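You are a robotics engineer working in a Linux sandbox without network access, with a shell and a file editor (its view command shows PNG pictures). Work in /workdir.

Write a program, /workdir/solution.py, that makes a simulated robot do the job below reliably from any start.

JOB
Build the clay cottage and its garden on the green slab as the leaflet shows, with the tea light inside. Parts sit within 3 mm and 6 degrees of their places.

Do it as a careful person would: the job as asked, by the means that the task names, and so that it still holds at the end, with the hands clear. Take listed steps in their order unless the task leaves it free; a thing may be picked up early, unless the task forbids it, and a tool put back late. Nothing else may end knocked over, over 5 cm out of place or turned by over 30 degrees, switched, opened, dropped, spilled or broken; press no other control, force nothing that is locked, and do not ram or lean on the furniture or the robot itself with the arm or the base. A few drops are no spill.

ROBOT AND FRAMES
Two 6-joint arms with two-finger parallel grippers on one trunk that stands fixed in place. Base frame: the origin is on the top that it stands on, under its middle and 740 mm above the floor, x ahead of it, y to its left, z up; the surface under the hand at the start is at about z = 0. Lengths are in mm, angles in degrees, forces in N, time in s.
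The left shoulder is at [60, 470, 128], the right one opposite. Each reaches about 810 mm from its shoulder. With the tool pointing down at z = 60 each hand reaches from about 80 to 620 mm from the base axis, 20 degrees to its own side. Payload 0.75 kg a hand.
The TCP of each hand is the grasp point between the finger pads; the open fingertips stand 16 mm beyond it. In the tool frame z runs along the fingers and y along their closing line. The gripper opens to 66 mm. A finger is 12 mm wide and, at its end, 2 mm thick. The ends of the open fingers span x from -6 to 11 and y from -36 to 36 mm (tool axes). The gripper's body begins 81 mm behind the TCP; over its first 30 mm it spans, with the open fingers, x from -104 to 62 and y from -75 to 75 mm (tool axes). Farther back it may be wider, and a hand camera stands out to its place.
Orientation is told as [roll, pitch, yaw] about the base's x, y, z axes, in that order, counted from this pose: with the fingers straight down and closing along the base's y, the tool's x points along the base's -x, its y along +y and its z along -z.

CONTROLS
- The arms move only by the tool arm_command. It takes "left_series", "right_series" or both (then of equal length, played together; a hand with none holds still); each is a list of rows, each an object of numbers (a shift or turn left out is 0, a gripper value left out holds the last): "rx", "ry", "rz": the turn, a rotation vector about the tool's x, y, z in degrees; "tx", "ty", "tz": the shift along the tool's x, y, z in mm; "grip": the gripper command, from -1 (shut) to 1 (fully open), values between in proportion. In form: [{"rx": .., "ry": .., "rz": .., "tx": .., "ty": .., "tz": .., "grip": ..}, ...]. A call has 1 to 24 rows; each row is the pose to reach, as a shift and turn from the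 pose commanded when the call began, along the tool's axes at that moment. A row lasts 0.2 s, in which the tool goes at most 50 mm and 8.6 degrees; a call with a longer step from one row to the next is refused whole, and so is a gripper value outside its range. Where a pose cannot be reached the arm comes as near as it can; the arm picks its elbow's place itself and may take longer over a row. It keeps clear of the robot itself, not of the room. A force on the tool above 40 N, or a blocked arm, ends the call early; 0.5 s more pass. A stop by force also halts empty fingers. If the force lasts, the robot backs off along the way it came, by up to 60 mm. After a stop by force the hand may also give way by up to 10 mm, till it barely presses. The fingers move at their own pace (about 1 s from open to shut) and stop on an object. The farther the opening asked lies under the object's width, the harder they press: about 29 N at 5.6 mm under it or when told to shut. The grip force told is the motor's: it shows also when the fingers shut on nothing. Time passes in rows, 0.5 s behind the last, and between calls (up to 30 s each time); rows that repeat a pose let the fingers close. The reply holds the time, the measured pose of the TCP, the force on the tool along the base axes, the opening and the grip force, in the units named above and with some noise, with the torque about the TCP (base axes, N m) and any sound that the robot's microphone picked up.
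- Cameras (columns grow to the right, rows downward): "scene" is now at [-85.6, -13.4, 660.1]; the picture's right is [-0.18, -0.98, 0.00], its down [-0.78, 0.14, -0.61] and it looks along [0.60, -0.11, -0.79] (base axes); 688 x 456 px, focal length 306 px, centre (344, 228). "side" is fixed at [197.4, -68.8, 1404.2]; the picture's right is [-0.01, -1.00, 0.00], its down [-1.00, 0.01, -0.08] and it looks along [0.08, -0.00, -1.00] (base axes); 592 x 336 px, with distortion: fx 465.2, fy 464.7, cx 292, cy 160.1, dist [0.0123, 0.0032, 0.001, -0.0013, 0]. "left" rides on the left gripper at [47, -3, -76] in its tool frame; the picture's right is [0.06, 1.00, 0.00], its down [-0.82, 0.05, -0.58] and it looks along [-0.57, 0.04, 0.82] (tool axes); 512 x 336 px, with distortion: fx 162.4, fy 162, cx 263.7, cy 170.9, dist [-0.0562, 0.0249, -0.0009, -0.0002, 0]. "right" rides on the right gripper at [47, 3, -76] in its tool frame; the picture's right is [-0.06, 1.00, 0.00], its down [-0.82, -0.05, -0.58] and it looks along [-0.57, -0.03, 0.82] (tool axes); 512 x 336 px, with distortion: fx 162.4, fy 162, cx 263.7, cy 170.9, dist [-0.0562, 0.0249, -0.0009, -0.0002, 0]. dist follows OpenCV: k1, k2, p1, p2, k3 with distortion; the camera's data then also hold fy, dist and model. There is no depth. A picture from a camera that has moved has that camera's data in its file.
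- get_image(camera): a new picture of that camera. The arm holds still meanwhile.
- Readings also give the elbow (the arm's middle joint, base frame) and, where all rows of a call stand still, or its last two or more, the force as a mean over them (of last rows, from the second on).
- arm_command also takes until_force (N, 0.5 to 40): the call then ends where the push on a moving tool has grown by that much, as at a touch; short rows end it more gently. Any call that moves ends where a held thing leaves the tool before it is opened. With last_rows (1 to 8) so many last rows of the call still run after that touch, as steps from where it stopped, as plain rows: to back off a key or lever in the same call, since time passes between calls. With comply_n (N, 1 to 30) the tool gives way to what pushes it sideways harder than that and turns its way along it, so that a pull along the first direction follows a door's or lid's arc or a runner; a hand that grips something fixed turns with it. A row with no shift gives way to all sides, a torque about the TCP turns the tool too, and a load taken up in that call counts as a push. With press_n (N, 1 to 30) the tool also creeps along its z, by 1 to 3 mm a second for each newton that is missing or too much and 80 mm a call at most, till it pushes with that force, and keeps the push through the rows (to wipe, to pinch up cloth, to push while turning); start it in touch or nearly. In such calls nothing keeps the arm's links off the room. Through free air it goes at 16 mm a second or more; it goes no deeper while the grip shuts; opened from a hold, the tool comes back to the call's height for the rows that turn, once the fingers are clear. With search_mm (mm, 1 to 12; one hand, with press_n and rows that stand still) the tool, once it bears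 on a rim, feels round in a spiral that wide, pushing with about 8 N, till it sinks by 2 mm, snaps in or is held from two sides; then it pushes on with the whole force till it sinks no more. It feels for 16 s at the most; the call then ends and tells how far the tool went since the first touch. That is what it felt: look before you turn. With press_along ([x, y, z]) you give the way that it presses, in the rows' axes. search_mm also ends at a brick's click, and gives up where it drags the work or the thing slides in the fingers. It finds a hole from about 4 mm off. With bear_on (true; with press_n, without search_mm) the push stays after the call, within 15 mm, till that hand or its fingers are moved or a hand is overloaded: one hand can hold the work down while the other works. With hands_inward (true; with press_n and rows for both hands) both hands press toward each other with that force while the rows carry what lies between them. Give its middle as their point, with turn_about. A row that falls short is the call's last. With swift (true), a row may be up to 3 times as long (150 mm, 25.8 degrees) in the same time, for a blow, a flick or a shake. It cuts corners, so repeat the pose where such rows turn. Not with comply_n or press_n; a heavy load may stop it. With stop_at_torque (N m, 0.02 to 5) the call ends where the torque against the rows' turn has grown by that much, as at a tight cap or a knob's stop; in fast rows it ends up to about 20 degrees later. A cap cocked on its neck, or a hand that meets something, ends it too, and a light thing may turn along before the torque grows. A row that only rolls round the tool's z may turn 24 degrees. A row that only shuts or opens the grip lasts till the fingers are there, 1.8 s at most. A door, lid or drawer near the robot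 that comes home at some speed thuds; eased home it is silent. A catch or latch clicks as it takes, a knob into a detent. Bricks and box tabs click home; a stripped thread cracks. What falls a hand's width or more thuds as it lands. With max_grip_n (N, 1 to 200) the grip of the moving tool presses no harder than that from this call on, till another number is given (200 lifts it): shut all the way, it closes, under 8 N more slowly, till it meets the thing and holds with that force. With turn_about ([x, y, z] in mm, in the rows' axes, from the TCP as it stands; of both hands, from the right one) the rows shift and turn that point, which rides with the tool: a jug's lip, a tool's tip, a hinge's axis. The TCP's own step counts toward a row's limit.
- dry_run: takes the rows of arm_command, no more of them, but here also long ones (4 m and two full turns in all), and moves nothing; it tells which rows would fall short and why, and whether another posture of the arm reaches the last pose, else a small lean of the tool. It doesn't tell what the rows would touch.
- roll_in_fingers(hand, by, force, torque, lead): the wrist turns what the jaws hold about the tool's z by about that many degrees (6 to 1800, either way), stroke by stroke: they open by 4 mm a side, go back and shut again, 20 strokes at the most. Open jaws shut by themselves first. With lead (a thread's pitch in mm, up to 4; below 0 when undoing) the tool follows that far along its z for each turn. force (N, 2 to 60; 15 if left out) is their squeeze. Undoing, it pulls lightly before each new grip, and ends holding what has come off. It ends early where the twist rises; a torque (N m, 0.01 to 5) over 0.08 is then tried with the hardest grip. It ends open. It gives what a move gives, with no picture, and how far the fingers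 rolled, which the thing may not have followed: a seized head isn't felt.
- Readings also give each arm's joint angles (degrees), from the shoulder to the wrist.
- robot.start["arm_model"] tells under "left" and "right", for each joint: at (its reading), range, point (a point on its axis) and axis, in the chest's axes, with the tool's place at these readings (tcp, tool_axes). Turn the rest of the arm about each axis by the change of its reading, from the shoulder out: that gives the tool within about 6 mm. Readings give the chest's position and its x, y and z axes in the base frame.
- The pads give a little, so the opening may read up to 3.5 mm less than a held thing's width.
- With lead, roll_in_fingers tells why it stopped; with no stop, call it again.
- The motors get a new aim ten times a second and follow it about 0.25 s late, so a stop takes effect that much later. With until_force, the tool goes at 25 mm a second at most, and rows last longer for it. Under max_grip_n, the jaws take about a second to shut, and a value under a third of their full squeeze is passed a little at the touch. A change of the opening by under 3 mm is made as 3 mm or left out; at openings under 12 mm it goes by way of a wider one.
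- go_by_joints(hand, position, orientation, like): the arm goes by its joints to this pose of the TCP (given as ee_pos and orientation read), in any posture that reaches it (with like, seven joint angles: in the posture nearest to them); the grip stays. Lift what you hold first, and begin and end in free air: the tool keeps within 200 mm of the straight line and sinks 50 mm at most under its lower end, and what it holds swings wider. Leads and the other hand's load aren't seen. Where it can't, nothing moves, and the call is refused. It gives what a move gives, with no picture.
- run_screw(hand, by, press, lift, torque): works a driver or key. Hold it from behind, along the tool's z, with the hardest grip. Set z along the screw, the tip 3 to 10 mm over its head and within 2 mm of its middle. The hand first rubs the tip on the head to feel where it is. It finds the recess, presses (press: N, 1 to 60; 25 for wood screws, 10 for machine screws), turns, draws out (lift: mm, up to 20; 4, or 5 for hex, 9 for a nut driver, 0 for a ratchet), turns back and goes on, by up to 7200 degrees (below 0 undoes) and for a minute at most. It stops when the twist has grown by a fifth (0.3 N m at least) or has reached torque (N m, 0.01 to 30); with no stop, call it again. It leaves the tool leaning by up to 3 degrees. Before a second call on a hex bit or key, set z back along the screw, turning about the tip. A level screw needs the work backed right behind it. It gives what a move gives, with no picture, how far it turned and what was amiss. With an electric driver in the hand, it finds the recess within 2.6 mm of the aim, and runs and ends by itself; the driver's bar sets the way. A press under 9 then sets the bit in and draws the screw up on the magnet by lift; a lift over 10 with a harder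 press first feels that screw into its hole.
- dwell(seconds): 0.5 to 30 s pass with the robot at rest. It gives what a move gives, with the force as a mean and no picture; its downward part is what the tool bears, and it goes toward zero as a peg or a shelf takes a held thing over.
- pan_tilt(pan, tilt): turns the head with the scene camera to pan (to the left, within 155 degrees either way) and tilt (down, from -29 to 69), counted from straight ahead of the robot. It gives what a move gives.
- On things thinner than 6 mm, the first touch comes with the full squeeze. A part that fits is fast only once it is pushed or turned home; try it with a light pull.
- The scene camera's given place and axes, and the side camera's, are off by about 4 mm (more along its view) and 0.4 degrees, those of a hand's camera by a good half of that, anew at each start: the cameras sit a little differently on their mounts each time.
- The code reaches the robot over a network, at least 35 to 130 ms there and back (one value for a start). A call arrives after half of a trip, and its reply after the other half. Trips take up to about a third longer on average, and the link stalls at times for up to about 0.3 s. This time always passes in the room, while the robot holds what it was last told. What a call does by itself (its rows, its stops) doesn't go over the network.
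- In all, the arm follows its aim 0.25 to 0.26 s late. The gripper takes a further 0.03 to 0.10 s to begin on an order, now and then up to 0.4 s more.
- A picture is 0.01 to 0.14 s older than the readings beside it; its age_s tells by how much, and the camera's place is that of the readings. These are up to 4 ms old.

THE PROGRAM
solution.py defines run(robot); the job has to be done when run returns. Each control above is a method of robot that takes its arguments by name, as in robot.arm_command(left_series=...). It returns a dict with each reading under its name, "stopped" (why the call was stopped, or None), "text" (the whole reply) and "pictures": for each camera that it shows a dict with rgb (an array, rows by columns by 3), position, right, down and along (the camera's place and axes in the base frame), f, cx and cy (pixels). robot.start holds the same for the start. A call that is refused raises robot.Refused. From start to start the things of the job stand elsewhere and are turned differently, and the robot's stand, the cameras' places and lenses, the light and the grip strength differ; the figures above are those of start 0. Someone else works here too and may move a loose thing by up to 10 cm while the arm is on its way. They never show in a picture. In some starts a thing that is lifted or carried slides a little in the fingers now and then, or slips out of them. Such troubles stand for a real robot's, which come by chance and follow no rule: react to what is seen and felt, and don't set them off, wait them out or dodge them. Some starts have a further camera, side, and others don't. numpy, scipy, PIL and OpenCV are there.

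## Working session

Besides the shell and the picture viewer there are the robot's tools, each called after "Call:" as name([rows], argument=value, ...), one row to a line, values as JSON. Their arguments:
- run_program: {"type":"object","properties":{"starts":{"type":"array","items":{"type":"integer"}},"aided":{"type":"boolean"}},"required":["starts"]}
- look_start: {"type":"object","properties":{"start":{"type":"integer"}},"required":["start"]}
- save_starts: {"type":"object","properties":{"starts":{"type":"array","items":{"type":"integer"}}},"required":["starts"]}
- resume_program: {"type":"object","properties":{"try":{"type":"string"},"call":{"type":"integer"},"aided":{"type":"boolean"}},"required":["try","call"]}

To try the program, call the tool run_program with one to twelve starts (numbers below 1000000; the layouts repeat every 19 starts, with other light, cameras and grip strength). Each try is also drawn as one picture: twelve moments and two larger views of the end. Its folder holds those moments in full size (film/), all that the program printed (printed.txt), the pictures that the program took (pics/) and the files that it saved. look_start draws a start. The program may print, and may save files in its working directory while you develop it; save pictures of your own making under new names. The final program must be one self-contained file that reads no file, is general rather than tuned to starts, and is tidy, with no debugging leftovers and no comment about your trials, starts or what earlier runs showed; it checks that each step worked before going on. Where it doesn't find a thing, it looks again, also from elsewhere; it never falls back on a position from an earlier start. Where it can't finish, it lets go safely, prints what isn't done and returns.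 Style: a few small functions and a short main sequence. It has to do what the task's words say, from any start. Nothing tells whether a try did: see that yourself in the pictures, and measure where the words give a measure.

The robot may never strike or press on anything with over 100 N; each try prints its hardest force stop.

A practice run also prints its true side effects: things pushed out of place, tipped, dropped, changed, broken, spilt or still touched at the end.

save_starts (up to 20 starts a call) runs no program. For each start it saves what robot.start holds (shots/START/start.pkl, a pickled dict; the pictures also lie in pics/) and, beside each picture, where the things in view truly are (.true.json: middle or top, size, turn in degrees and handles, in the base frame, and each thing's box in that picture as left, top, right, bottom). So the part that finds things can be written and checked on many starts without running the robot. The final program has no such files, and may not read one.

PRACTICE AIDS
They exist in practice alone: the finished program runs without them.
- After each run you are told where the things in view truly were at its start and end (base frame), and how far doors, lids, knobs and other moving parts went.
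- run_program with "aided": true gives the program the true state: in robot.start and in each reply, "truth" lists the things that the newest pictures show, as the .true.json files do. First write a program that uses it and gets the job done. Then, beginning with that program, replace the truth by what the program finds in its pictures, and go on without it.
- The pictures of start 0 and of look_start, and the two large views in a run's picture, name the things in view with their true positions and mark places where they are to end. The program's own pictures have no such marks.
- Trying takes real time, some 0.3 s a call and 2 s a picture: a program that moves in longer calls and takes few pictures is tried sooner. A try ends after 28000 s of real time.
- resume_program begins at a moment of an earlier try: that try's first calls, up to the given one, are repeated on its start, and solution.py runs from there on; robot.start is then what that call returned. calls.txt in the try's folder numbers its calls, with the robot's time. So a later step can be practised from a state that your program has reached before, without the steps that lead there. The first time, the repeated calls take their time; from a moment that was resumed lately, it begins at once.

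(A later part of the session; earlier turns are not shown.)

```bash
cd /workdir && wc -l src/*.py && cat src/a_geom.py src/b_kit.py src/c_arm.py
```

```text
  217 src/a_geom.py
  128 src/b_kit.py
  288 src/c_arm.py
  155 src/d_view.py
  213 src/e_fit.py
  186 src/f_world.py
  260 src/g_look.py
  151 src/h_plan.py
  282 src/i_work.py
 1880 total
"""Builds the clay cottage and its garden on the green slab.

The scene camera finds the kit, and both arms are calibrated on it with their hand cameras. Each part
is then measured from close by, picked up, lined up over its place under the eyes of both hands, set
in and checked. Lengths are in mm and angles in degrees; poses are 4x4 matrices in the base frame.
"""
import contextlib
import functools
import heapq
import itertools

import cv2
import numpy as np
from scipy import ndimage, optimize
from scipy.spatial import ConvexHull
from scipy.spatial.distance import cdist
from scipy.spatial.transform import Rotation


class Trouble(Exception):
    """A step has not worked."""


# ---------------------------------------------------------------- poses

UP = np.array([0.0, 0.0, 1.0])


def shift(x=0.0, y=0.0, z=0.0):
    T = np.eye(4)
    T[:3, 3] = x, y, z
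    return T


def turn(x=0.0, y=0.0, z=0.0):
    """The turn by a rotation vector."""
    T = np.eye(4)
    T[:3, :3] = cv2.Rodrigues(np.radians([x, y, z]))[0]
    return T


def inv(T):
    out = np.eye(4)
    out[:3, :3] = T[:3, :3].T
    out[:3, 3] = -T[:3, :3].T @ T[:3, 3]
    return out


def apply(T, points):
    return np.asarray(points) @ T[:3, :3].T + T[:3, 3]


def unit(v):
    return v / (np.linalg.norm(v, axis=-1, keepdims=True) + 1e-12)


def rotvec(T):
    return Rotation.from_matrix(T[:3, :3]).as_rotvec(degrees=True)


def nudged(T, step):
    """T shifted by step[:3] and turned about its own origin by step[3:], along the outer axes."""
    out = turn(*step[3:]) @ T
    out[:3, 3] = T[:3, 3] + step[:3]
    return out


def gap(A, B):
    """The step that nudges A into B."""
    return np.r_[B[:3, 3] - A[:3, 3], rotvec(B[:3, :3] @ A[:3, :3].T)]


def apart(A, B):
    step = gap(A, B)
    return np.linalg.norm(step[:3]), np.linalg.norm(step[3:])


def lean(T):
    return np.degrees(np.arccos(np.clip(T[2, 2], -1, 1)))


def heading(v):
    return np.degrees(np.arctan2(v[1], v[0]))


def grid(xs, ys, zs):
    return np.stack(np.meshgrid(xs, ys, zs), -1).reshape(-1, 3).astype(float)


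# ---------------------------------------------------------------- solids

def rect(x0, x1, y0, y1):
    return [(x0, y0), (x1, y0), (x1, y1), (x0, y1)]


def oval(x, y, rx, ry=None, n=20):
    a = np.arange(n) * 2 * np.pi / n
    grow = 1 + (np.pi / n) ** 2 / 3
    return list(zip(x + grow * rx * np.cos(a), y + grow * (ry or rx) * np.sin(a)))


def level(loop, z):
    return np.array([(x, y, z) for x, y in loop], float)


def band(low, high, colour):
    n = len(low)
    return [([np.array([low[i], low[(i + 1) % n], high[(i + 1) % n], high[i]])], colour) for i in range(n)]


def loft(rings, colour):
    """The faces (loops, colour) of a solid through anticlockwise rings, given from the bottom up."""
    faces = [([rings[0][::-1]], colour)]
    for low, high in zip(rings, rings[1:]):
        faces += band(low, high, colour)
    return faces + [([rings[-1]], colour)]


def lathe(profile, colour, x=0.0, n=20):
    return loft([level(oval(x, 0, r, n=n), z) for r, z in profile], colour)


def prism(loop, z0, z1, colour, pockets=(), paints=()):
    """An upright prism with pockets (loop, depth) and painted patches (loop, colour) on top."""
    faces = loft([level(loop, z0), level(loop, z1)], colour)
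    bottom, top = faces[0][0], faces[-1][0]
    for hole, depth in pockets:
        top.append(level(hole[::-1], z1))
        faces += band(level(hole[::-1], z1 - depth), top[-1], colour)
        if depth < z1 - z0:
            faces.append(([level(hole, z1 - depth)], colour))
        else:
            bottom.append(level(hole, z0))
    for patch, paint in paints:
        top.append(level(patch[::-1], z1))
        faces.append(([level(patch, z1)], paint))
    return faces


def moved(T, faces):
    return [([apply(T, loop) for loop in loops], colour) for loops, colour in faces]


def panel(outline, thickness, colour, windows=()):
    """A standing plate with its outline in x and z."""
    half = thickness / 2
    return moved(turn(x=90), prism(outline, -half, half, colour, [(w, thickness) for w in windows]))


def mirrored(half):
    """A whole outline from its right half, given from the bottom up."""
    return list(half) + [(-x, z) for x, z in half[::-1] if x]


class Solid:
    """A polyhedron with its edges in short pieces; it tells what it hides and how far off points are."""

    FACETS = unit(np.array([d for d in itertools.product(range(-2, 3), repeat=3) if np.gcd.reduce(d) == 1]))

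    def __init__(self, faces):
        a = np.vstack([loop for loops, _ in faces for loop in loops])
        b = np.vstack([np.roll(loop, -1, 0) for loops, _ in faces for loop in loops])
        owner = np.repeat(np.arange(len(faces)), [sum(map(len, loops)) for loops, _ in faces])
        first = np.searchsorted(owner, np.arange(len(faces)))
        self.corners, self.owner = a, owner
        self.colours = np.array([colour for _, colour in faces])
        areas = np.add.reduceat(np.cross(a, b), first) / 2
        self.normals, self.volume = unit(areas), (areas * a[first]).sum() / 3
        self.offsets = (self.normals * a[first]).sum(1)
        self.u = unit(np.cross(self.normals, [0.31, 0.57, 0.76]))
        self.v = np.cross(self.normals, self.u)
        self.flat = [(p * axis[owner]).sum(1) for p in (a, b) for axis in (self.u, self.v)]
        self.low, self.high = a.min(0), a.max(0)
        index = {tuple(key): i for i, key in enumerate(np.round(np.c_[a, b], 3) + 0.0)}
        twin = np.array([index.get(tuple(key), -1) for key in np.round(np.c_[b, a], 3) + 0.0])
        edges = np.flatnonzero(twin > np.arange(len(a)))
        counts = np.ceil(np.linalg.norm(b - a, axis=1)[edges] / 8).astype(int)
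        edges = np.repeat(edges, counts)
        self.pieces = [a[edges] + (b - a)[edges] * np.concatenate([(np.arange(n) + end) / n for n in counts])[:, None]
                       for end in (0, 1)]
        self.sides = np.c_[owner[edges], owner[twin[edges]]]
        bend = (self.normals[self.sides[:, 0]] * self.normals[self.sides[:, 1]]).sum(1)
        self.painted = self.colours[self.sides[:, 0]] != self.colours[self.sides[:, 1]]
        self.sharp = (bend < 0.75) | self.painted
        dots = np.vstack([a, self.pieces[0]])
        self.dots = dots[np.unique(np.round(dots / 4), axis=0, return_index=True)[1]]
        self.facets = np.unique(np.vstack([self.FACETS, ConvexHull(a).equations[:, :3]]).round(3), axis=0)
        self.hull = (a @ self.facets.T).max(0)
        self.middle = (self.low + self.high) / 2

    def distance(self, points, radii, far):
        """The least distance of balls from the solid's hull, in its own frame, or far if it is more."""
        near = np.maximum(self.low - points, points - self.high).max(1) - radii < far
        return np.min((points[near] @ self.facets.T - self.hull).max(1) - radii[near], initial=far)

    def hides(self, eye, points):
        """Which of the points lie behind the solid as seen from the eye, all in its own frame."""
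        rays = points - eye + 1e-9
        t0, t1 = (self.low - eye) / rays, (self.high - eye) / rays
        stop = 1 - 0.4 / np.linalg.norm(rays, axis=1)
        enter, leave = np.minimum(t0, t1).max(1), np.maximum(t0, t1).min(1)
        near = (enter < np.minimum(leave, stop)) & (leave > 0)
        out = np.zeros(len(points), bool)
        height = self.normals @ eye - self.offsets
        front = np.flatnonzero(height > 0)
        if near.any() and len(front):
            rays = rays[near].T
            t = -height[front, None] / np.minimum(self.normals[front] @ rays, -1e-9)
            u, v = ((axis[front] @ eye)[:, None] + t * (axis[front] @ rays) for axis in (self.u, self.v))
            rim = np.flatnonzero(height[self.owner] > 0)
            face = np.searchsorted(front, self.owner[rim])
            ua, va, ub, vb = (c[rim, None] for c in self.flat)
            v = v[face]
            crossed = ((va > v) != (vb > v)) & (u[face] < ua + (v - va) * ((ub - ua) / (vb - va + 1e-12)))
            inside = np.logical_xor.reduceat(crossed, np.searchsorted(face, np.arange(len(front))))
            out[near] = (inside & (t < stop[near])).any(0)
        return out


# ---------------------------------------------------------------- the kit

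HOUSE = shift(-30, 18)
TRUNK_HOLE = shift(78, 35)
TOADSTOOL_HOLES = [shift(88, -18), shift(-3, -67), shift(-88, -55)]
RACK_SLOTS = [shift(y=y, z=-12) for y in (105, 50, -5, -60, -115)]
BLOCK_HOLES = [shift(0, -35), shift(-28, -85), shift(28, -85)]
BLOCK_SOCKET = shift(-30, 85)


def slab_faces():
    pockets = [(rect(-87.4, 27.4, y - 4.4, y + 4.4), 11) for y in (-14, 50)]
    pockets += [(oval(*HOUSE[:2, 3], 19.5, n=28), 6), (oval(*TRUNK_HOLE[:2, 3], 7.35), 14)]
    pockets += [(oval(*T[:2, 3], 4.4, n=14), 12) for T in TOADSTOOL_HOLES + [shift(30, -58), shift(86, -58)]]
    stones = [(oval(x, y, 10, 6), "white") for x, y in ((-44, -37), (-39, -53), (-45, -69))]
    return prism(rect(-112.5, 112.5, -82.5, 82.5), -20, 0, "lawn", pockets, stones)


def stand_faces(x, y, paint, pockets=()):
    faces = prism(rect(-x, x, -y, y), -18, 0, "wood", pockets)
    top, _ = faces.pop(5)
    return [(top, paint)] + faces


def wall_faces(windows, doorway=()):
    outline = mirrored([(57, 0), (57, 62), (50.1, 62), (47.7, 57), (47.7, 41), (38.3, 41), (38.3, 57), (35.9, 62)])
    return panel(outline + list(doorway), 8, "cream", [rect(x - 8, x + 8, 31.3, 47.4) for x in windows])


def gable_faces():
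    outline = mirrored([(27.3, 0), (27.3, 31), (36.7, 31), (36.7, 0), (46, 0), (46, 48.2), (0, 85)])
    return panel(outline, 8, "cream", [rect(-8, 8, 28.2, 44.3)])


def roof_faces():
    slopes = panel(mirrored([(0, 39.3), (48.5, 0), (54.2, 7.5), (11, 44.3)]), 113.1, "red")
    ridge = prism(rect(-56.5, 56.5, -11, 11), 44.2, 64, "red", [(rect(19.5, 32.5, -6.5, 6.5), 12)])
    return moved(turn(z=90), slopes) + ridge


def chimney_faces():
    peg = loft([level(rect(-w, w, -w, w), z) for w, z in ((4.6, 0), (6, 2.2), (6, 13))], "brown")
    return peg + prism(rect(-10, 10, -10, 10), 12.3, 32, "brown", [(oval(0, 0, 4.5, n=12), 8)])


def fence_faces():
    picket = panel(mirrored([(4, 12.3), (4, 38.5), (1, 41.6)]), 6, "white")
    faces = [face for x in range(-28, 29, 14) for face in moved(shift(x), picket)]
    for x, z in ((-28, 17.3), (28, 29.3)):
        faces += panel(rect(-27, 27, z, z + 5), 3.7, "white")
        faces += lathe([(2.5, 0), (3.9, 2.2), (3.9, 12.4)], "white", x, 12)
    return faces


class Kind:
    """A sort of thing: its shape, how many turns about z leave it the same, and the tilts in which it may rest."""

    freedom, wobble = np.ones(6), 0.0

    def __init__(self, name, faces, symmetry=1, tilts=(0,)):
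        self.name, self.faces, self.solid = name, faces, Solid(faces)
        self.attitudes = [turn(x=tilt) for tilt in tilts]
        self.turns = [turn(z=360 * i / symmetry) for i in range(symmetry)]
        self.round = symmetry == ROUND
        self.paint = faces[0][1]
        painted = self.solid.corners[self.solid.colours[self.solid.owner] == self.paint]
        self.heart = (painted.min(0) + painted.max(0)) / 2
        self.girth = np.sort(np.ptp(painted, axis=0))[1:].mean() / 2
        self.radius = np.linalg.norm(self.solid.corners - self.heart, axis=1).max()


ROUND = 24
FLAT = (0, 35, 65, 90)
BOARD = Kind("board", prism(rect(-440, 440, -165, 165), -9, 0, "wood"))
SLAB = Kind("slab", slab_faces())
RACK = Kind("rack", stand_faces(70, 140, "pine or cream"), 2)
BLOCK = Kind("block", stand_faces(55, 115, "pine", [(oval(*T[:2, 3], 4.5, n=14), 12) for T in BLOCK_HOLES]
                                  + [(rect(-36.5, -23.5, 78.5, 91.5), 12)]))
DOOR = Kind("door", panel(mirrored([(12, 0), (12, 48), (9.2, 54)]), 8, "blue"), 2, FLAT)
DOOR.attitudes.append(turn(y=90))
LIGHT = Kind("tea light", lathe([(19, 0), (19, 16.4), (17.3, 18)], "white", n=28)
             + lathe([(2.5, 17.5), (3.9, 22.3), (0.7, 34.2)], "flame", n=10), ROUND, (0, 24, 90, 139))
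FRONT = Kind("doorway wall", wall_faces([19], [(-27.3, 0), (-27.3, 51.4), (-0.7, 51.4), (-0.7, 0)]),
             1, FLAT + (-35, -65, -90))
BACK = Kind("back wall", wall_faces([-18, 18]), 2, FLAT)
GABLE = Kind("gable", gable_faces(), 2, FLAT)
ROOF = Kind("roof", roof_faces(), 1, (0, 127, -127))
CHIMNEY = Kind("chimney", chimney_faces(), 4, (0, 90, 180))
TRUNK = Kind("trunk", lathe([(5.6, 0), (6.9, 2.3), (6.9, 48), (3.9, 48.01), (3.9, 60), (2.6, 62.2)], "brown", n=16),
             ROUND, (0, 90))
CROWN = Kind("crown", lathe([(14.7, 0), (21.6, 7), (23.4, 15), (22.4, 27), (18.1, 35.2), (9, 42.2)], "leaf", n=24), ROUND)
CROWN.freedom = np.repeat([1, 0], 3)  # Its outline doesn't tell how it is turned.
FENCE = Kind("fence", fence_faces(), 2, FLAT)
TOADSTOOL = Kind("toadstool", lathe([(10.3, 22.2), (11.9, 26.9), (10, 33.5), (4.3, 37.5)], "red")
                 + lathe([(2.3, 0), (3.9, 2.4), (3.9, 23)], "white", n=12), ROUND, (0, 71, 100, 135, 180))
TOADSTOOL.wobble = 1.5  # The pads don't hold its round cap square.
RACK_LOAD = [BACK, FRONT, GABLE, GABLE, DOOR]
FULL_RACK = Kind("rack", RACK.faces + [face for kind, T in zip(RACK_LOAD, RACK_SLOTS) for face in moved(T, kind.faces)])


class Thing:
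    """One thing on the table, with its pose once that is known, and the pose in which a hand lost it, if one did."""

    def __init__(self, kind, T=None):
        self.kind, self.solid, self.freedom, self.T = kind, kind.solid, kind.freedom, T
        self.tries, self.lost = 0, None

    @property
    def middle(self):
        return apply(self.T, self.solid.middle)

    def twin(self, T):
        """The pose nearest to its own in which the thing looks just as it would in the pose T."""
        if self.kind.round:
            M = inv(T) @ self.T
            return T @ turn(z=heading((M[0, 0] + M[1, 1], M[1, 0] - M[0, 1])))
        return max((T @ S for S in self.kind.turns), key=lambda twin: (twin * self.T)[:3, :3].sum())


def clearance(balls, things, far=30.0):
    """How far the balls (x, y, z, radius) keep off the table and the things."""
    points, radii = balls[:, :3], balls[:, 3]
    far = min(far, (points[:, 2] - radii).min())
    for thing in things:
        far = thing.solid.distance((points - thing.T[:3, 3]) @ thing.T[:3, :3], radii, far)
    return far


# ---------------------------------------------------------------- the arms

DOWN = np.diag([-1.0, 1.0, -1.0, 1.0])
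LOWEST, HIGHEST = np.array([[-30, -80, 30, -120, 13, -163], [105, 65, 158, 120, 117, 163]])
RESERVE = np.array([10, 3.5, 12, 30, 7, 10])
PARKED = np.array([5.0, -20, 105, 0, 85, 0])
FRICTION = np.array([0.11, 0.19, 0.12, 0.15, 0.16, 0.15])
SOFTNESS = np.array([1, 1, 1, 3, 3, 3])
FINGERTIP = np.array([3.7, 0.0, 12.0])


def finger_balls():
    balls = [(x, 16, -70, 12) for x in (-8, 8)]
    for z in (15, 12, 8, 4, -1, -7, -14, -22, -31, -41, -52):
        back = 16 - z
        r = 0.9 + 0.125 * back
        for x in np.linspace(-1.2 - 0.3 * back + r, 8.6 + 0.27 * back - r, 4):
            balls.append((x, 0.1 * back + r, z, r + 0.3))
    return np.array(balls)


FOOT = Solid(lathe([(100, 0), (111, 25), (118, 50), (116, 88), (55, 260)], "grey"))
FINGER_BALLS = finger_balls()
HAND_BALLS = np.array([(-83, 0, -114, 33), (-45, 0, -125, 22), (52, 0, -82, 12), (33, 0, -87, 8),
                       (0, 0, -125, 33), (0, 0, -160, 36), (0, 0, -200, 42)]
                      + [(x, y, -92, 14) for x in (-9, 9) for y in range(-63, 64, 14)], float)


def placed_balls(T, balls):
    return np.c_[apply(T, balls[:, :3]), balls[:, 3]]


def hand_balls(T, width):
    finger = FINGER_BALLS + (0, width / 2, 0, 0)
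    return placed_balls(T, np.vstack([HAND_BALLS, finger, finger * (1, -1, 1, 1)]))


class Chain:
    """An arm's kinematics, with errors in its six joints, its stand (six) and its camera's mount (six)."""

    def __init__(self, side, errors=np.zeros(18)):
        self.side, self.errors = side, errors
        self.signs = np.array([side, 1, 1, side, 1, side])
        self.stand = nudged(shift(60, -470 * side, 128), errors[6:12])

    def links(self, q):
        a = (q + self.errors[:6]) * self.signs
        elbow = self.stand @ turn(z=a[0]) @ turn(y=a[1]) @ shift(59.55, 0, 300) @ turn(y=a[2])
        wrist = elbow @ shift(z=300) @ turn(z=a[3]) @ turn(y=a[4]) @ turn(z=a[5])
        return self.stand, elbow, wrist, wrist @ shift(z=199.77)

    def tool(self, q):
        return self.links(q)[-1]

    def off_foot(self, balls):
        return FOOT.distance(balls[:, :3] - self.stand[:3, 3] * (1, 1, 0), balls[:, 3], 30)

    def levers(self, q):
        """How far the elbow, the wrist and the tool rise for a degree of each joint."""
        heights = np.array([[T[2, 3] for T in self.links(q + step)[1:]] for step in 0.1 * np.eye(7, 6)])
        return (heights[:6] - heights[6]).T / 0.1

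    def sag(self, q, volume):
        """How far each joint gives under the weight of the arm and of so much clay in its hand."""
        elbow, wrist, tool = self.levers(q)
        return -0.061 * (elbow + wrist) - (0.04 + 1.5e-7 * volume * SOFTNESS) * tool

    def pressed(self, T, depth):
        """The aim, so deep below a pose at which the tool is held up, that makes the joints press straight down."""
        q = self.joints(T)
        lever = self.levers(q)[2]
        return self.tool(q - depth * SOFTNESS * lever / (SOFTNESS @ lever ** 2))

    def joints(self, T):
        local = inv(self.stand) @ T
        wrist = apply(local, (0, 0, -199.77))
        upper, span = np.hypot(59.55, 300), np.linalg.norm(wrist)
        slope = np.degrees(np.arccos(wrist[2] / span))
        rise, fall = (np.degrees(np.arccos(max(-1, min(1, (a * a + span * span - b * b) / (2 * a * span)))))
                      for a, b in ((upper, 300), (300, upper)))
        M = (turn(z=heading(wrist)) @ turn(y=slope + fall)).T @ local
        a = [heading(wrist), slope - rise - 11.227, rise + fall + 11.227,
             heading(M[:, 2]), lean(M), heading((-M[2, 0], M[2, 1]))]
        return np.array(a) * self.signs - self.errors[:6]

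    def reach(self, T, reserve=0):
        """The joint angles for a tool pose, or None where it is out of easy reach by more than the reserve."""
        q = self.joints(T)
        return q if (q > LOWEST - reserve).all() and (q < HIGHEST + reserve).all() else None


class Arm:
    """One arm: where it is and what it holds, and moves along joint paths that allow for sag and friction."""

    def __init__(self, robot, name):
        self.robot, self.name = robot, name
        self.nominal = self.chain = Chain(1 if name == "right" else -1)
        self.held = self.hold = self.grasp = self.other = None
        self.read(robot.start)
        self.mount = inv(self.tool) @ camera_pose(robot.start["pictures"][name])
        self.aim, self.adrift = self.q, True

    def read(self, reply):
        T = shift(*reply[self.name + "_ee_pos"])
        T[:3, :3] = Rotation.from_euler("xyz", reply[self.name + "_orientation"], degrees=True).as_matrix()
        self.q = self.nominal.joints(T @ DOWN)
        self.width = reply[self.name + "_gripper_width"]

    @property
    def tool(self):
        return self.chain.tool(self.q)

    @property
    def lens(self):
        return nudged(self.mount, self.chain.errors[12:])

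    def balls(self, q, width=None):
        shoulder, elbow, wrist, tool = self.chain.links(q)
        crook = apply(elbow @ turn(y=-q[2]), (-60, 0, 0))
        spine = np.vstack([np.linspace(elbow[:3, 3], wrist[:3, 3], 9)[:-1], np.linspace(shoulder[:3, 3], crook, 5)])
        return np.vstack([np.c_[spine, [32] * 8 + [48] * 5], hand_balls(tool, self.width if width is None else width)])

    def bare_room(self, q, things, width):
        """How far the arm alone, opened to this width, would keep off itself and, beyond a margin for its
        bulky parts, off the things."""
        balls = self.balls(q, width)
        forearm, upper_arm, hand = np.split(balls, (8, 13))
        own = min(self.chain.off_foot(hand), between(hand, upper_arm) - 30, between(hand[:1], forearm) + 20)
        if own < 25:
            # The robot's own guard goes by the aim as it is sent.
            own = min(own, self.nominal.off_foot(hand_balls(self.nominal.tool(q - self.nominal.sag(q, 0)), width)))
        balls[:, 3] += (balls[:, 3] - 3).clip(0, 20) / 4
        return min(clearance(balls, things), 4 * own)

    def room(self, q, things):
        """How far the arm, with what it holds, keeps off the things, itself and the other arm."""
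        balls, room = self.balls(q), self.bare_room(q, things, self.width)
        if self.held:
            dots = np.insert(apply(self.chain.tool(q) @ self.hold, self.held.solid.dots), 3, 1, axis=1)
            balls, room = np.vstack([balls, dots]), clearance(dots, things, room)
        return min(room, between(balls, self.other.balls(self.other.q)))

    def raised(self, T, rise):
        """A tool pose lifted by the rise, and drawn off the arm's own foot if it is close to that."""
        outward = (T[:3, 3] - self.chain.stand[:3, 3]) * (1, 1, 0)
        return shift(*rise * UP + unit(outward) * max(0, 140 - np.linalg.norm(outward))) @ T

    def anchor(self):
        """Repeats the aim as an absolute pose, after which the pose that rows count from is known."""
        T = self.nominal.tool(self.aim)
        angles = Rotation.from_matrix((T @ DOWN)[:3, :3]).as_euler("xyz", degrees=True)
        self.read(self.robot.go_by_joints(hand=self.name, position=T[:3, 3].tolist(),
                                          orientation=angles.tolist(), like=np.insert(self.aim, 2, 0).tolist()))
        self.adrift = False

    def send(self, aims):
        """Plays the joint aims as rows; a stop is a Trouble."""
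        for first in range(0, len(aims), 22):
            start, part = inv(self.nominal.tool(self.aim)), aims[first:first + 22]
            steps = [gap(np.eye(4), start @ self.nominal.tool(q)) for q in part]
            rows = [dict(zip(("tx", "ty", "tz", "rx", "ry", "rz"), map(float, step))) for step in steps]
            reply = self.robot.arm_command(**{self.name + "_series": rows})
            self.read(reply)
            self.aim = part[-1]
            if reply["stopped"] or "short" in reply["text"]:
                self.aim, self.adrift = self.q, True
                raise Trouble(f"the {self.name} arm didn't get there ({reply['stopped'] or 'out of reach'})")

    def play(self, postures):
        """Plays a posture a row, each joint led by as much as its load and its friction hold it back."""
        last, sense, aims = self.q, 0, []
        for q in postures:
            sag = self.chain.sag(q, self.held.solid.volume if self.held else 0)
            sense, last = np.clip(sense + (q - last) / 0.1, -1, 1), q
            aims.append(q - sag + sense * (FRICTION + 0.57 * abs(sag)))
        self.send(aims + aims[-1:])

    def follow(self, path, pace=1.0):
        """Goes through the joint postures, easing in and out."""
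        knots = np.vstack([np.linspace(a, b, 8, endpoint=False) for a, b in zip([self.q] + path, path)] + [path[-1]])
        poses = [self.nominal.tool(q) for q in knots]
        costs = [max(np.divide(apart(A, B), (27, 5.5))) + 1e-6 for A, B in zip(poses, poses[1:])]
        along = np.r_[0, np.cumsum(costs)] / pace
        count = int(np.ceil(along[-1] + 1.2))
        speeds = np.minimum(1, 0.4 * (1 + np.minimum(np.arange(count), np.arange(count)[::-1])))
        marks = np.cumsum(speeds) / speeds.sum() * along[-1]
        self.play(np.stack([np.interp(marks, along, column) for column in knots.T], 1))

    def glide(self, *poses, pace=0.3):
        """Moves the tool through the poses in straight lines."""
        path = []
        for start, end in zip((self.tool,) + poses, poses):
            count = int(max(np.divide(apart(start, end), (12, 6)))) + 1
            path += [self.chain.reach(nudged(start, gap(start, end) * (i + 1) / count), RESERVE) for i in range(count)]
        if any(q is None for q in path):
            raise Trouble(f"the {self.name} arm is at the end of its reach")
        self.follow(path, pace)

    def settle(self, T, within=1.0):
        """Goes to a pose through free air, and corrects what it misses."""
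        aim = T
        for _ in range(6):
            self.glide(aim, pace=0.25)
            if apart(self.tool, T)[0] < within:
                return
            aim = shift(*0.25 * gap(self.tool, T)[:3]) @ aim

    def travel(self, goal, things):
        """Goes to a posture by a clear way, if it can by one that leads plainly over the things or round the other arm."""
        def detours(q):
            raised = [q - (0, rise, 0, 0, 0, 0) for rise in (8, 18)]
            folded = [np.r_[yaw, PARKED[1:5] - (15, 0, 0, 0), q[5]] for yaw in (q[0], min(q[0], 25))]
            backed = self.chain.reach(self.chain.tool(q) @ shift(z=-60), RESERVE)
            firsts = [[], raised[:1], raised[1:]] + [[backed]] * (backed is not None)
            return [first + second for first in firsts for second in ([], folded[:1], folded[1:])]

        @functools.cache
        def clear(a, b, margin):
            steps = np.linspace(a, b, int(np.max(abs(np.subtract(b, a)) / (1.5, 1.5, 2, 4, 4, 7))) + 2)[1:]
            return all(self.room(q, things) >= min(margin, *(room - 2 + np.abs(q - end).max() for end, room in ends))
                       for first in range(4) for q in steps[first::4])

        ends = [(q, self.room(q, things)) for q in (self.q, goal)]
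        ways = [[self.q] + out + back[::-1] + [goal] for out in detours(self.q) for back in detours(goal)]
        for margin, way in itertools.product((20, 8), sorted(ways, key=length)):
            if all(clear(tuple(a), tuple(b), margin) for a, b in zip(way, way[1:])):
                break
        else:
            note("no plain way", self.name, self.q, goal, ends[0][1], ends[1][1]) #dev
            way = winding_way(self.q, goal, lambda a, b: clear(tuple(a), tuple(b), 12))
        self.follow(way[1:], 1.0 if margin > 8 else 0.6)
        if self.adrift:
            self.anchor()

    def grip(self, width):
        if abs(width - self.width) < 1:
            return
        rows = [{"grip": float(np.clip(width / 33 - 1, -1, 1))}]
        self.read(self.robot.arm_command(**{self.name + "_series": rows}))

    def feel(self):
        """Checks by the fingers' opening that the held part is still between them."""
        part = self.held
        part.T = self.tool @ self.hold
        if abs(self.width - self.grasp.width + 1.5) > 3.2:
            self.held, part.T, part.lost = None, None, part.T
            raise Trouble(f"the {part.kind.name} is not in the {self.name} hand")

    def viewpoints(self, target, distances, slopes):
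        """Postures from which the camera has the target in the clear part of its picture."""
        for distance, slope, side, roll in itertools.product(distances, slopes, range(0, 360, 20), (0, 180)):
            sight = shift(*target) @ turn(z=side) @ turn(y=-slope) @ DOWN @ shift(z=-distance) @ turn(z=roll)
            q = self.chain.reach(sight @ turn(y=10) @ shift(*-self.lens[:3, 3]))
            if q is not None:
                yield q


def length(way):
    return np.linalg.norm(np.diff(way, axis=0) / (1, 1, 1, 2, 2, 2), axis=1).sum()


def winding_way(start, goal, clear):
    """A clear way between two postures, grown at random from both ends."""
    random, trees = np.random.default_rng(0), ([[start]], [[goal]])
    for i in range(1500):
        via = random.uniform(LOWEST, HIGHEST)
        way = min(trees[i % 2], key=lambda way: length([way[-1], via]))
        way = way + [way[-1] + (via - way[-1]) * min(1, 25 / length([way[-1], via]))]
        if clear(*way[-2:]):
            trees[i % 2].append(way)
            other = min(trees[1 - i % 2], key=lambda other: length([other[-1], way[-1]]))
            if clear(way[-1], other[-1]):
                return other + way[::-1] if i % 2 else way + other[::-1]
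    raise Trouble("the arm finds no clear way")


def between(balls, others, padding=0.0):
    """The least distance between two sets of balls, their radii grown by the padding's share."""
    return (cdist(balls[:, :3], others[:, :3]) - (balls[:, 3:] + others[:, 3]) * (1 + padding)).min()


def camera_pose(picture):
    u, _, v = np.linalg.svd(np.c_[picture["right"], picture["down"], picture["along"]])
    T = shift(*picture["position"])
    T[:3, :3] = u @ v
    return T
```

```bash
cd /workdir && cat src/h_plan.py
```

```text
# ---------------------------------------------------------------- planning grasps

BACK_OFF = shift(z=-38)
HEADROOM = 16


class Grasp:
    """The tool's pose in a part's frame, the part's width between the fingers, how much the grasp is to be
    avoided, and the openings with which the fingers may come and go, from wide to narrow."""

    def __init__(self, T, width, cost=0.0, plays=(22, 15, 9)):
        self.T, self.width, self.cost = T, width, cost
        self.openings = np.minimum(width + np.array(plays), 66)


def pinches(T, width, cost=0.0, tilts=(-60, -45, -30, -15, 0, 15, 30, 40, 50, 60, 70)):
    """Grasps with the fingertips at T, closing along its y, tilted so that the camera gets lower."""
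    return [Grasp(T @ turn(y=-tilt) @ DOWN @ shift(*-FINGERTIP), width, cost + min(((tilt - 20) / 40) ** 2, 3))
            for tilt in tilts]


def sidelong(z, width, cost):
    """Grasps, deep and shallow, across a part that lies on its side."""
    return [Grasp(shift(z=z) @ turn(y=side * tilt) @ DOWN @ shift(*-FINGERTIP - back * UP), width, cost + back / 2)
            for side in (1, -1) for tilt, back in ((80, 0), (100, 0), (65, 3), (90, 3), (115, 3))]


def nips(x, z, width, plays=(9,)):
    """Grasps with the very tips across a strip of a plate that lies flat."""
    return [Grasp(shift(x, 0, z) @ turn(z=yaw) @ turn(y=side * tilt) @ DOWN @ shift(*-FINGERTIP - back * UP),
                  width, 4 * back, plays)
            for yaw in (90, -90) for side in (1, -1) for tilt, back in ((90, 1.7), (70, 3), (90, 3), (110, 3))]


ABOUT = [np.eye(4), turn(z=180)]
UPTURNED = range(120, 241, 20)
GRASPS = {
    DOOR: (pinches(shift(z=41), 8) + nips(0, 40, 24) + nips(0, 14, 24)
           + pinches(shift(-7, 0, 41), 8, 4, (60, 90, 120)) + pinches(shift(7, 0, 41), 8, 4, (-60, -90, -120))),
    LIGHT: pinches(shift(z=13), 38) + sidelong(8, 38, 9) + pinches(shift(z=8), 38, 6, UPTURNED),
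    FRONT: [grasp for S in ABOUT for x, z, cost in ((9, 51, 0), (30, 53, 2), (-32, 54, 3))
            for grasp in pinches(shift(x, 0, z) @ S, 8, cost)] + nips(-42.1, 30, 29.7) + nips(28.1, 22, 57.7),
    BACK: [grasp for x, z, cost in ((0, 47, 0), (29, 52, 2), (-29, 52, 2))
           for grasp in pinches(shift(x, 0, z), 8, cost)] + nips(52.3, 51, 9.3, (5,)),
    GABLE: [grasp for x, z, cost in ((0, 66, 0), (22, 57, 2), (-22, 57, 2))
            for grasp in pinches(shift(x, 0, z), 8, cost)] + nips(41.3, 20, 9.3, (5,)),
    ROOF: [grasp for S in ABOUT for grasp in pinches(shift(z=53) @ S, 22, 0, range(-45, 50, 15))],
    CHIMNEY: pinches(shift(z=22.5), 20) + sidelong(22.5, 20, 5) + pinches(shift(z=6), 12, 4, UPTURNED),
    TRUNK: pinches(shift(z=37), 14) + sidelong(12, 14, 9) + pinches(shift(z=12), 14, 6, UPTURNED),
    CROWN: pinches(shift(z=19), 46),
    FENCE: [grasp for x in range(-28, 29, 14) for grasp in pinches(shift(x, 0, 30), 6, abs(x) / 14)] + nips(28, 8, 8),
    TOADSTOOL: pinches(shift(z=26), 24) + sidelong(27, 24, 6) + pinches(shift(z=9), 8, 4, UPTURNED),
}
STEADY = (ROOF, CROWN, LIGHT)


def effort(arm, grasp, T, rise, things):
    """How hard it is for the arm to come to a part at T with this grasp and to raise it; infinite if it can't."""
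    tool, room = T @ grasp.T, 30
    postures = [arm.chain.reach(pose) for pose in (tool, arm.raised(tool, rise), tool @ BACK_OFF, tool @ shift(z=-18))]
    if any(q is None for q in postures):
        return np.inf
    for q in postures:
        room = min(room, arm.bare_room(q, things, grasp.openings[-1]))
        if room < 0.8:
            return np.inf
    margins = np.minimum(np.array(postures) - LOWEST, HIGHEST - np.array(postures)).min(0)
    return 8 / room + (4 / (margins + 4)).sum()


def stances(hands, kind, T, rise, things):
    """For those of the hands (arm, grasp) that can serve a part at T: the effort and the part's pose to use."""
    found = {}
    for hand in hands:
        efforts = [effort(*hand, T @ S, rise, things) for S in kind.turns]
        if min(efforts) < np.inf:
            found[hand] = min(efforts), T @ kind.turns[np.argmin(efforts)]
    return found


def meeting(kind, giver, taker, things):
    """A pose in the air in which one hand (arm, grasp) can pass a part to another: as each of them counts it."""
    (arm, grasp), (other, second) = giver, taker
    holding = hand_balls(grasp.T, grasp.width + 4)
    gaps = [between(holding, hand_balls(S @ second.T, second.width + 4), 0.2) for S in kind.turns]
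    if max(gaps) < 3:
        return None
    S = kind.turns[np.argmax(gaps)]
    backs = [-T[:3, 2] for T in (grasp.T, S @ second.T)]
    shoulders = arm.chain.stand[:3, 3] - other.chain.stand[:3, 3]
    facing = np.eye(4)
    facing[:3, :3] = Rotation.align_vectors([unit(shoulders), UP], [unit(backs[0] - backs[1]), unit(sum(backs) + 0.01)],
                                            (9, 1))[0].as_matrix()
    choices = []
    for place, a, b, c in itertools.product(grid((220, 320), (-90, 0, 90), (150, 240)), (0, -25, 25), (0, -40, 40), (0, -30, 30)):
        T = shift(*place) @ turn(z=c) @ turn(x=a) @ turn(y=b) @ facing @ shift(*-kind.solid.middle)
        if other.chain.reach(T @ S @ second.T) is not None:
            choices.append((effort(arm, grasp, T, 0, things) + effort(other, second, T @ S, 0, things) + place[2] / 200, T))
    cost, T = min(choices, key=lambda choice: choice[0], default=(np.inf, None))
    return (T, T @ S) if cost < np.inf else None


class Leg:
    """One hand's share in bringing a part to its seat: it takes the part in the pose start, carries it to the
    pose end, and there sets it into a seat or, with none, holds it out to the other hand."""

    def __init__(self, hand, start, end, seat):
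        (self.arm, self.grasp), self.start, self.end, self.seat = hand, start, end, seat


def route(table, arms, part, seat, holder=None):
    """The easiest legs that bring a part into a seat, from where it rests or from the hand that holds it."""
    kind, things = part.kind, table.obstacles(part)
    hands = list(itertools.product(arms, GRASPS[kind])) + [holder] * bool(holder)
    starts = {holder: (0, None)} if holder else stances(hands, kind, part.T, 14 + HEADROOM, things)
    rests = [rest for rest in table.free(table.rests, part) if rest is not seat]
    rests += table.clear_spots(part) if kind in STEADY else []
    serving = functools.cache(lambda place: stances(hands, kind, place.T, place.depth + HEADROOM, things))
    queue, order, done = [], itertools.count(), set()

    def offer(cost, hand, end, place, onward):
        cost += hand[1].cost
        heapq.heappush(queue, (cost + starts.get(hand, [14])[0], next(order), cost, hand, end, place, onward))

    for hand, (cost, end) in serving(seat).items():
        offer(cost, hand, end, seat, [])
    while queue:
        *_, cost, hand, end, place, onward = heapq.heappop(queue)
        if hand in done:
            continue
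        if place is None:
            taker = onward[0].arm, onward[0].grasp
            poses = meeting(kind, hand, taker, things)
            if poses is None:
                continue
            end, onward = poses[0], [Leg(taker, poses[1], onward[0].end, onward[0].seat)] + onward[1:]
        done.add(hand)
        if hand in starts:
            return [Leg(hand, starts[hand][1], end, place)] + onward
        for rest in rests:
            if hand in serving(rest):
                extra, start = serving(rest)[hand]
                extra += abs(rest.T[1, 3]) / 60
                for bringer, (more, pose) in serving(rest).items():
                    offer(cost + 6 + extra + more, bringer, pose, rest, [Leg(hand, start, end, place)] + onward)
        for giver in hands:
            if giver[0] is not hand[0]:
                offer(cost + 12, giver, None, None, [Leg(hand, None, end, place)] + onward)
    raise Trouble(f"no grasp brings the {kind.name} to its place")
```

```bash
cd /workdir && cat src/i_work.py
```

```text
# ---------------------------------------------------------------- building

class Insertion:
    """Leads a held part into a seat under the eyes of both hands."""

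    def __init__(self, arm, seat, lookout, views):
        self.arm, self.seat, self.lookout, self.table = arm, seat, lookout, lookout.table
        self.goal = lookout.gauge(arm, views, seat, 6)

    def measure(self):
        arm, lookout = self.arm, self.lookout
        arm.feel()
        self.goal = lookout.gauge(arm, [lookout.look(arm), lookout.look(arm.other)], self.seat)

    def pose(self, height):
        """The tool's pose that has the part so high over its place."""
        return shift(z=height) @ self.goal @ inv(self.arm.hold)

    @property
    def miss(self):
        return apply(self.arm.tool, FINGERTIP) - apply(self.pose(0), FINGERTIP)

    @property
    def height(self):
        """How high the part's higher end is over its place."""
        kind = self.seat.kind
        return self.miss[2] + abs((self.arm.tool @ self.arm.hold)[2, 0]) * kind.solid.high[0] * (not kind.round)

    def trace(self): #dev
        note("at", np.r_[(self.miss @ self.goal[:3, :3])[:2], self.height]) #dev
    def wiggle(self, T, push):
        """Presses the tool down from a pose and rocks it along its closing line, sweeping slowly across that line."""
        chain, along, end = self.arm.chain, unit(T[:3, 1] * (1, 1, 0)), shift(z=-push) @ T
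        poses = []
        for i in range(20):
            rocked = shift(*0.45 * push * (-1) ** (i // 2) * along) @ chain.pressed(T, push)
            sweep = 2 * np.sin(i * np.pi / 9.5) * np.cross(UP, along)
            poses.append(shift(*sweep) @ nudged(end, gap(end, rocked) * min(1, (19 - i) / 6)))
        self.arm.play([chain.joints(pose) for pose in poses])

    def enter(self, gate, push):
        """Lines the part up over a gate and eases it through."""
        arm = self.arm
        if arm.bare_room(arm.chain.joints(self.pose(0)), self.table.obstacles(arm.held), arm.width) < -2:
            raise Trouble(f"the {self.seat.kind.name} has shifted in the fingers")
        arm.settle(self.pose(gate + 4), 2)
        note("over gate", gate) #dev
        self.measure()
        arm.glide(self.pose(gate + 2.5), self.pose(gate - push), pace=0.06)
        self.trace() #dev
        if self.height > gate - 3 and (push > 5 or self.seat.base is not self.table.roof):
            self.wiggle(self.pose(gate), push + 0.5)

    def centre_roof(self):
        aim = shift(z=-0.5) @ self.arm.tool
        for _ in range(6):
            if np.linalg.norm(self.table.drift(self.seat)) > 1:
                note("drift", self.table.drift(self.seat)) #dev
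                aim = shift(*-self.table.drift(self.seat)) @ aim
                self.arm.glide(aim, pace=0.06)
                self.measure()

    def run(self):
        """Takes the part through whichever gate is next below it, and pushes it home."""
        pushes = {gate: [5, 5, 6, 7.5, 9, 9] if gate else [2, 5, 8] for gate in self.seat.gates + (0,)}
        while self.height > 1.4:
            gate = max(gate for gate in pushes if self.height > gate - 2.5)
            if gate and pushes[gate]:
                self.enter(gate, pushes[gate].pop(0))
            elif gate:
                raise Trouble(f"the {self.seat.kind.name} doesn't go in")
            elif pushes[0]:
                self.arm.glide(shift(*-self.miss - pushes[0].pop(0) * UP) @ self.arm.tool, pace=0.1)
            else:
                break
            self.measure()
            self.trace() #dev
        self.centre_roof()


class Builder:
    """Picks the parts up and sets them into their seats."""

    def __init__(self, robot):
        self.arms = left, right = Arm(robot, "left"), Arm(robot, "right")
        left.other, right.other = right, left
        self.table, self.mishaps = Table(), (Trouble, robot.Refused)
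        self.lookout = Lookout(robot, self.arms, self.table)

    @property
    def holder(self):
        """The arm that holds a part, with the grasp that it has on it by now."""
        return next(((arm, Grasp(inv(arm.hold), arm.grasp.width)) for arm in self.arms if arm.held), None)

    def take(self, part, leg):
        """Shuts the leg's hand on the part."""
        arm, grasp, things = leg.arm, leg.grasp, self.table.obstacles(part)
        part.T = Thing(part.kind, leg.start).twin(part.T)
        at, before = (arm.chain.joints(part.T @ grasp.T @ T) for T in (np.eye(4), BACK_OFF))
        arm.grip(max(grasp.openings, key=lambda width: min(arm.bare_room(at, things, width), 4)))
        arm.travel(before, things + [part])
        self.lookout.recheck(arm, part)
        arm.grasp = grasp
        arm.settle(part.T @ grasp.T)
        note("at grasp", gap(np.eye(4), inv(part.T @ grasp.T) @ arm.tool)) #dev
        arm.grip(0)
        note("shut", arm.width, gap(np.eye(4), inv(part.T @ grasp.T) @ arm.tool)) #dev
        miss = (inv(arm.tool) @ part.T @ grasp.T)[:3, 3] * (1, 0, 1)
        arm.held, arm.hold = part, shift(*miss) @ inv(grasp.T)
        arm.feel()

    def let_go(self, arm):
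        opening, arm.held, arm.grasp = arm.grasp.openings[-1], None, None
        arm.grip(max(opening, arm.width + 4))
        arm.glide(arm.tool @ BACK_OFF)

    def lift(self, arm, rise):
        arm.glide(arm.raised(arm.tool, rise), pace=0.15)
        arm.feel()

    def carry(self, arm, T):
        arm.travel(arm.chain.joints(T @ inv(arm.hold)), self.table.obstacles(arm.held))
        arm.feel()

    def withdraw(self):
        """Takes the hands, with what they hold, clear of the things and out of the scene camera's way."""
        for arm in sorted(self.arms, key=lambda arm: bool(arm.held)):
            with contextlib.suppress(Trouble):
                if arm.held:
                    arm.feel()
                for _ in range(3):
                    if arm.held and arm.room(arm.q, self.table.obstacles(arm.held)) < 8:
                        self.lift(arm, 25)
            with contextlib.suppress(Trouble):
                if arm.grasp and not arm.held:
                    self.let_go(arm)
        for arm in sorted(self.arms, key=lambda arm: arm.q[0]):
            if np.abs(arm.q - PARKED).max() > 5:
                arm.adrift = True
                arm.travel(PARKED, self.table.obstacles(arm.held))
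            if arm.held:
                arm.feel()
            else:
                arm.grip(66)

    def watch(self, arm, poses):
        """Views of the held part, from its own hand and from the other, which stays clear of the arm as it
        brings the part into these poses."""
        tools = [T @ inv(arm.hold) @ back for T in poses for back in (np.eye(4), BACK_OFF)]
        keep_off = np.vstack([arm.balls(arm.chain.joints(T), arm.grasp.openings[-1]) for T in tools])
        arm.other.grip(66)
        own = self.lookout.look(arm)
        with contextlib.suppress(Trouble):
            return [own, self.lookout.observe(arm.other, arm.held, [own], keep_off)]
        return [own, self.lookout.overview()]

    def set_in(self, leg):
        """Carries the held part to the leg's seat, puts it in and lets go."""
        arm, seat = leg.arm, leg.seat
        goal = Thing(seat.kind, leg.end).twin(seat.T)
        self.carry(arm, shift(z=seat.depth + HEADROOM) @ goal)
        if seat.gates:
            Insertion(arm, seat, self.lookout, self.watch(arm, [arm.held.T, goal])).run()
        else:
            arm.settle(shift(z=5) @ goal @ inv(arm.hold), 2)
            arm.glide(shift(z=-3) @ goal @ inv(arm.hold), pace=0.1)
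        self.let_go(arm)

    def put_down(self):
        """Sets the held part down on a clear spot, upright if that can be done."""
        hand, part = self.holder, self.holder[0].held
        for attitude in (np.eye(4), DOWN @ inv(hand[1].T)):
            for spot in self.table.clear_spots(part, attitude):
                for _, pose in stances([hand], part.kind, spot.T, HEADROOM, self.table.obstacles(part)).values():
                    return self.set_in(Leg(hand, None, pose, spot))
        raise Trouble(f"there is no clear spot for the {part.kind.name}")

    def pass_on(self, part, leg):
        """Does one leg of a part's route."""
        arm, other = leg.arm, leg.arm.other
        if other.held:
            self.take(part, leg)
            self.let_go(other)
            other.travel(PARKED, self.table.obstacles())
        elif not arm.held:
            other.travel(PARKED, self.table.obstacles())
            self.take(part, leg)
            self.lift(arm, 14 + HEADROOM)
        if leg.seat:
            self.set_in(leg)
        else:
            self.carry(arm, leg.end)
            self.lookout.gauge(arm, self.watch(arm, [leg.end]), span=6)

    def bring(self, part, seat):
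        """Brings a part into a seat or, if it has to be gripped anew on the way, to where it rests meanwhile."""
        legs = route(self.table, self.arms, part, seat, self.holder)
        note("route", *[x for leg in legs for x in (leg.arm.name, round(lean(leg.grasp.T @ DOWN) * np.sign(-leg.grasp.T[2, 0])), apply(leg.grasp.T, FINGERTIP).round(), "seat" if leg.seat else ">")]) #dev
        for leg in legs:
            try:
                self.pass_on(part, leg)
            except Trouble:
                leg.grasp.cost += 2
                raise
            if leg.seat:
                return self.lookout.inspect(part, leg.seat)

    def choose(self, seat):
        """The part that is to go into a seat, measured where it rests."""
        parts = [part for part in self.table.loose() if part.kind is seat.kind]
        part = min(parts, key=lambda part: (part.tries // 3, np.inf if part.T is None else apart(part.T, seat.T)[0]))
        part.tries += 1
        if part.T is None:
            self.lookout.seek(part)
        self.lookout.locate(part)
        return part

    def fill(self, seat):
        """Gets a part into a seat, beginning anew from whatever a failed try has left."""
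        self.table.false_leads.clear()
        held_for = 0
        for _ in range(12):
            try:
                self.withdraw()
                self.lookout.refresh()
                note("==== FILL", seat.kind.name) #dev
                held_for = held_for + 1 if self.holder else 0
                if held_for == 2:
                    self.put_down()
                    continue
                part = self.holder[0].held if self.holder else self.choose(seat)
                if not self.table.seated(part, seat):
                    self.bring(part, seat)
                if self.table.seated(part, seat):
                    part.T, self.table.built[seat] = part.twin(seat.T), part
                    return
            except self.mishaps as mishap:
                print(f"Trying again: {mishap}.")
                note("TROUBLE", mishap) #dev
        raise Trouble(f"the {seat.kind.name} could not be put in its place")

    def get_bearings(self):
        for pan, tilt in ((-8, 57), (5, 52), (-20, 52)):
            try:
                self.withdraw()
                return self.lookout.survey(pan, tilt)
            except self.mishaps as mishap:
                print(f"Looking again: {mishap}.")
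                note("TROUBLE", mishap) #dev
        raise Trouble("the kit is not to be made out")

    def build(self):
        for _ in range(3):
            if self.table.unfilled():
                for seat in self.table.unfilled():
                    self.fill(seat)
                self.withdraw()
                self.lookout.review()

    def finish(self):
        """Puts down whatever is still held, and takes the hands clear."""
        for _ in range(3):
            with contextlib.suppress(*self.mishaps):
                self.withdraw()
                if not self.holder:
                    return
                self.put_down()


def run(robot):
    builder = Builder(robot)
    globals()["_B"] = builder #dev
    try:
        builder.get_bearings()
        builder.build()
    except builder.mishaps as mishap:
        print(f"Stopping: {mishap}.")
    builder.finish()
    missing = [seat.kind.name for seat in builder.table.unfilled()]
    print(f"Not done: {', '.join(missing)}." if missing else "The cottage and its garden are built.")
```

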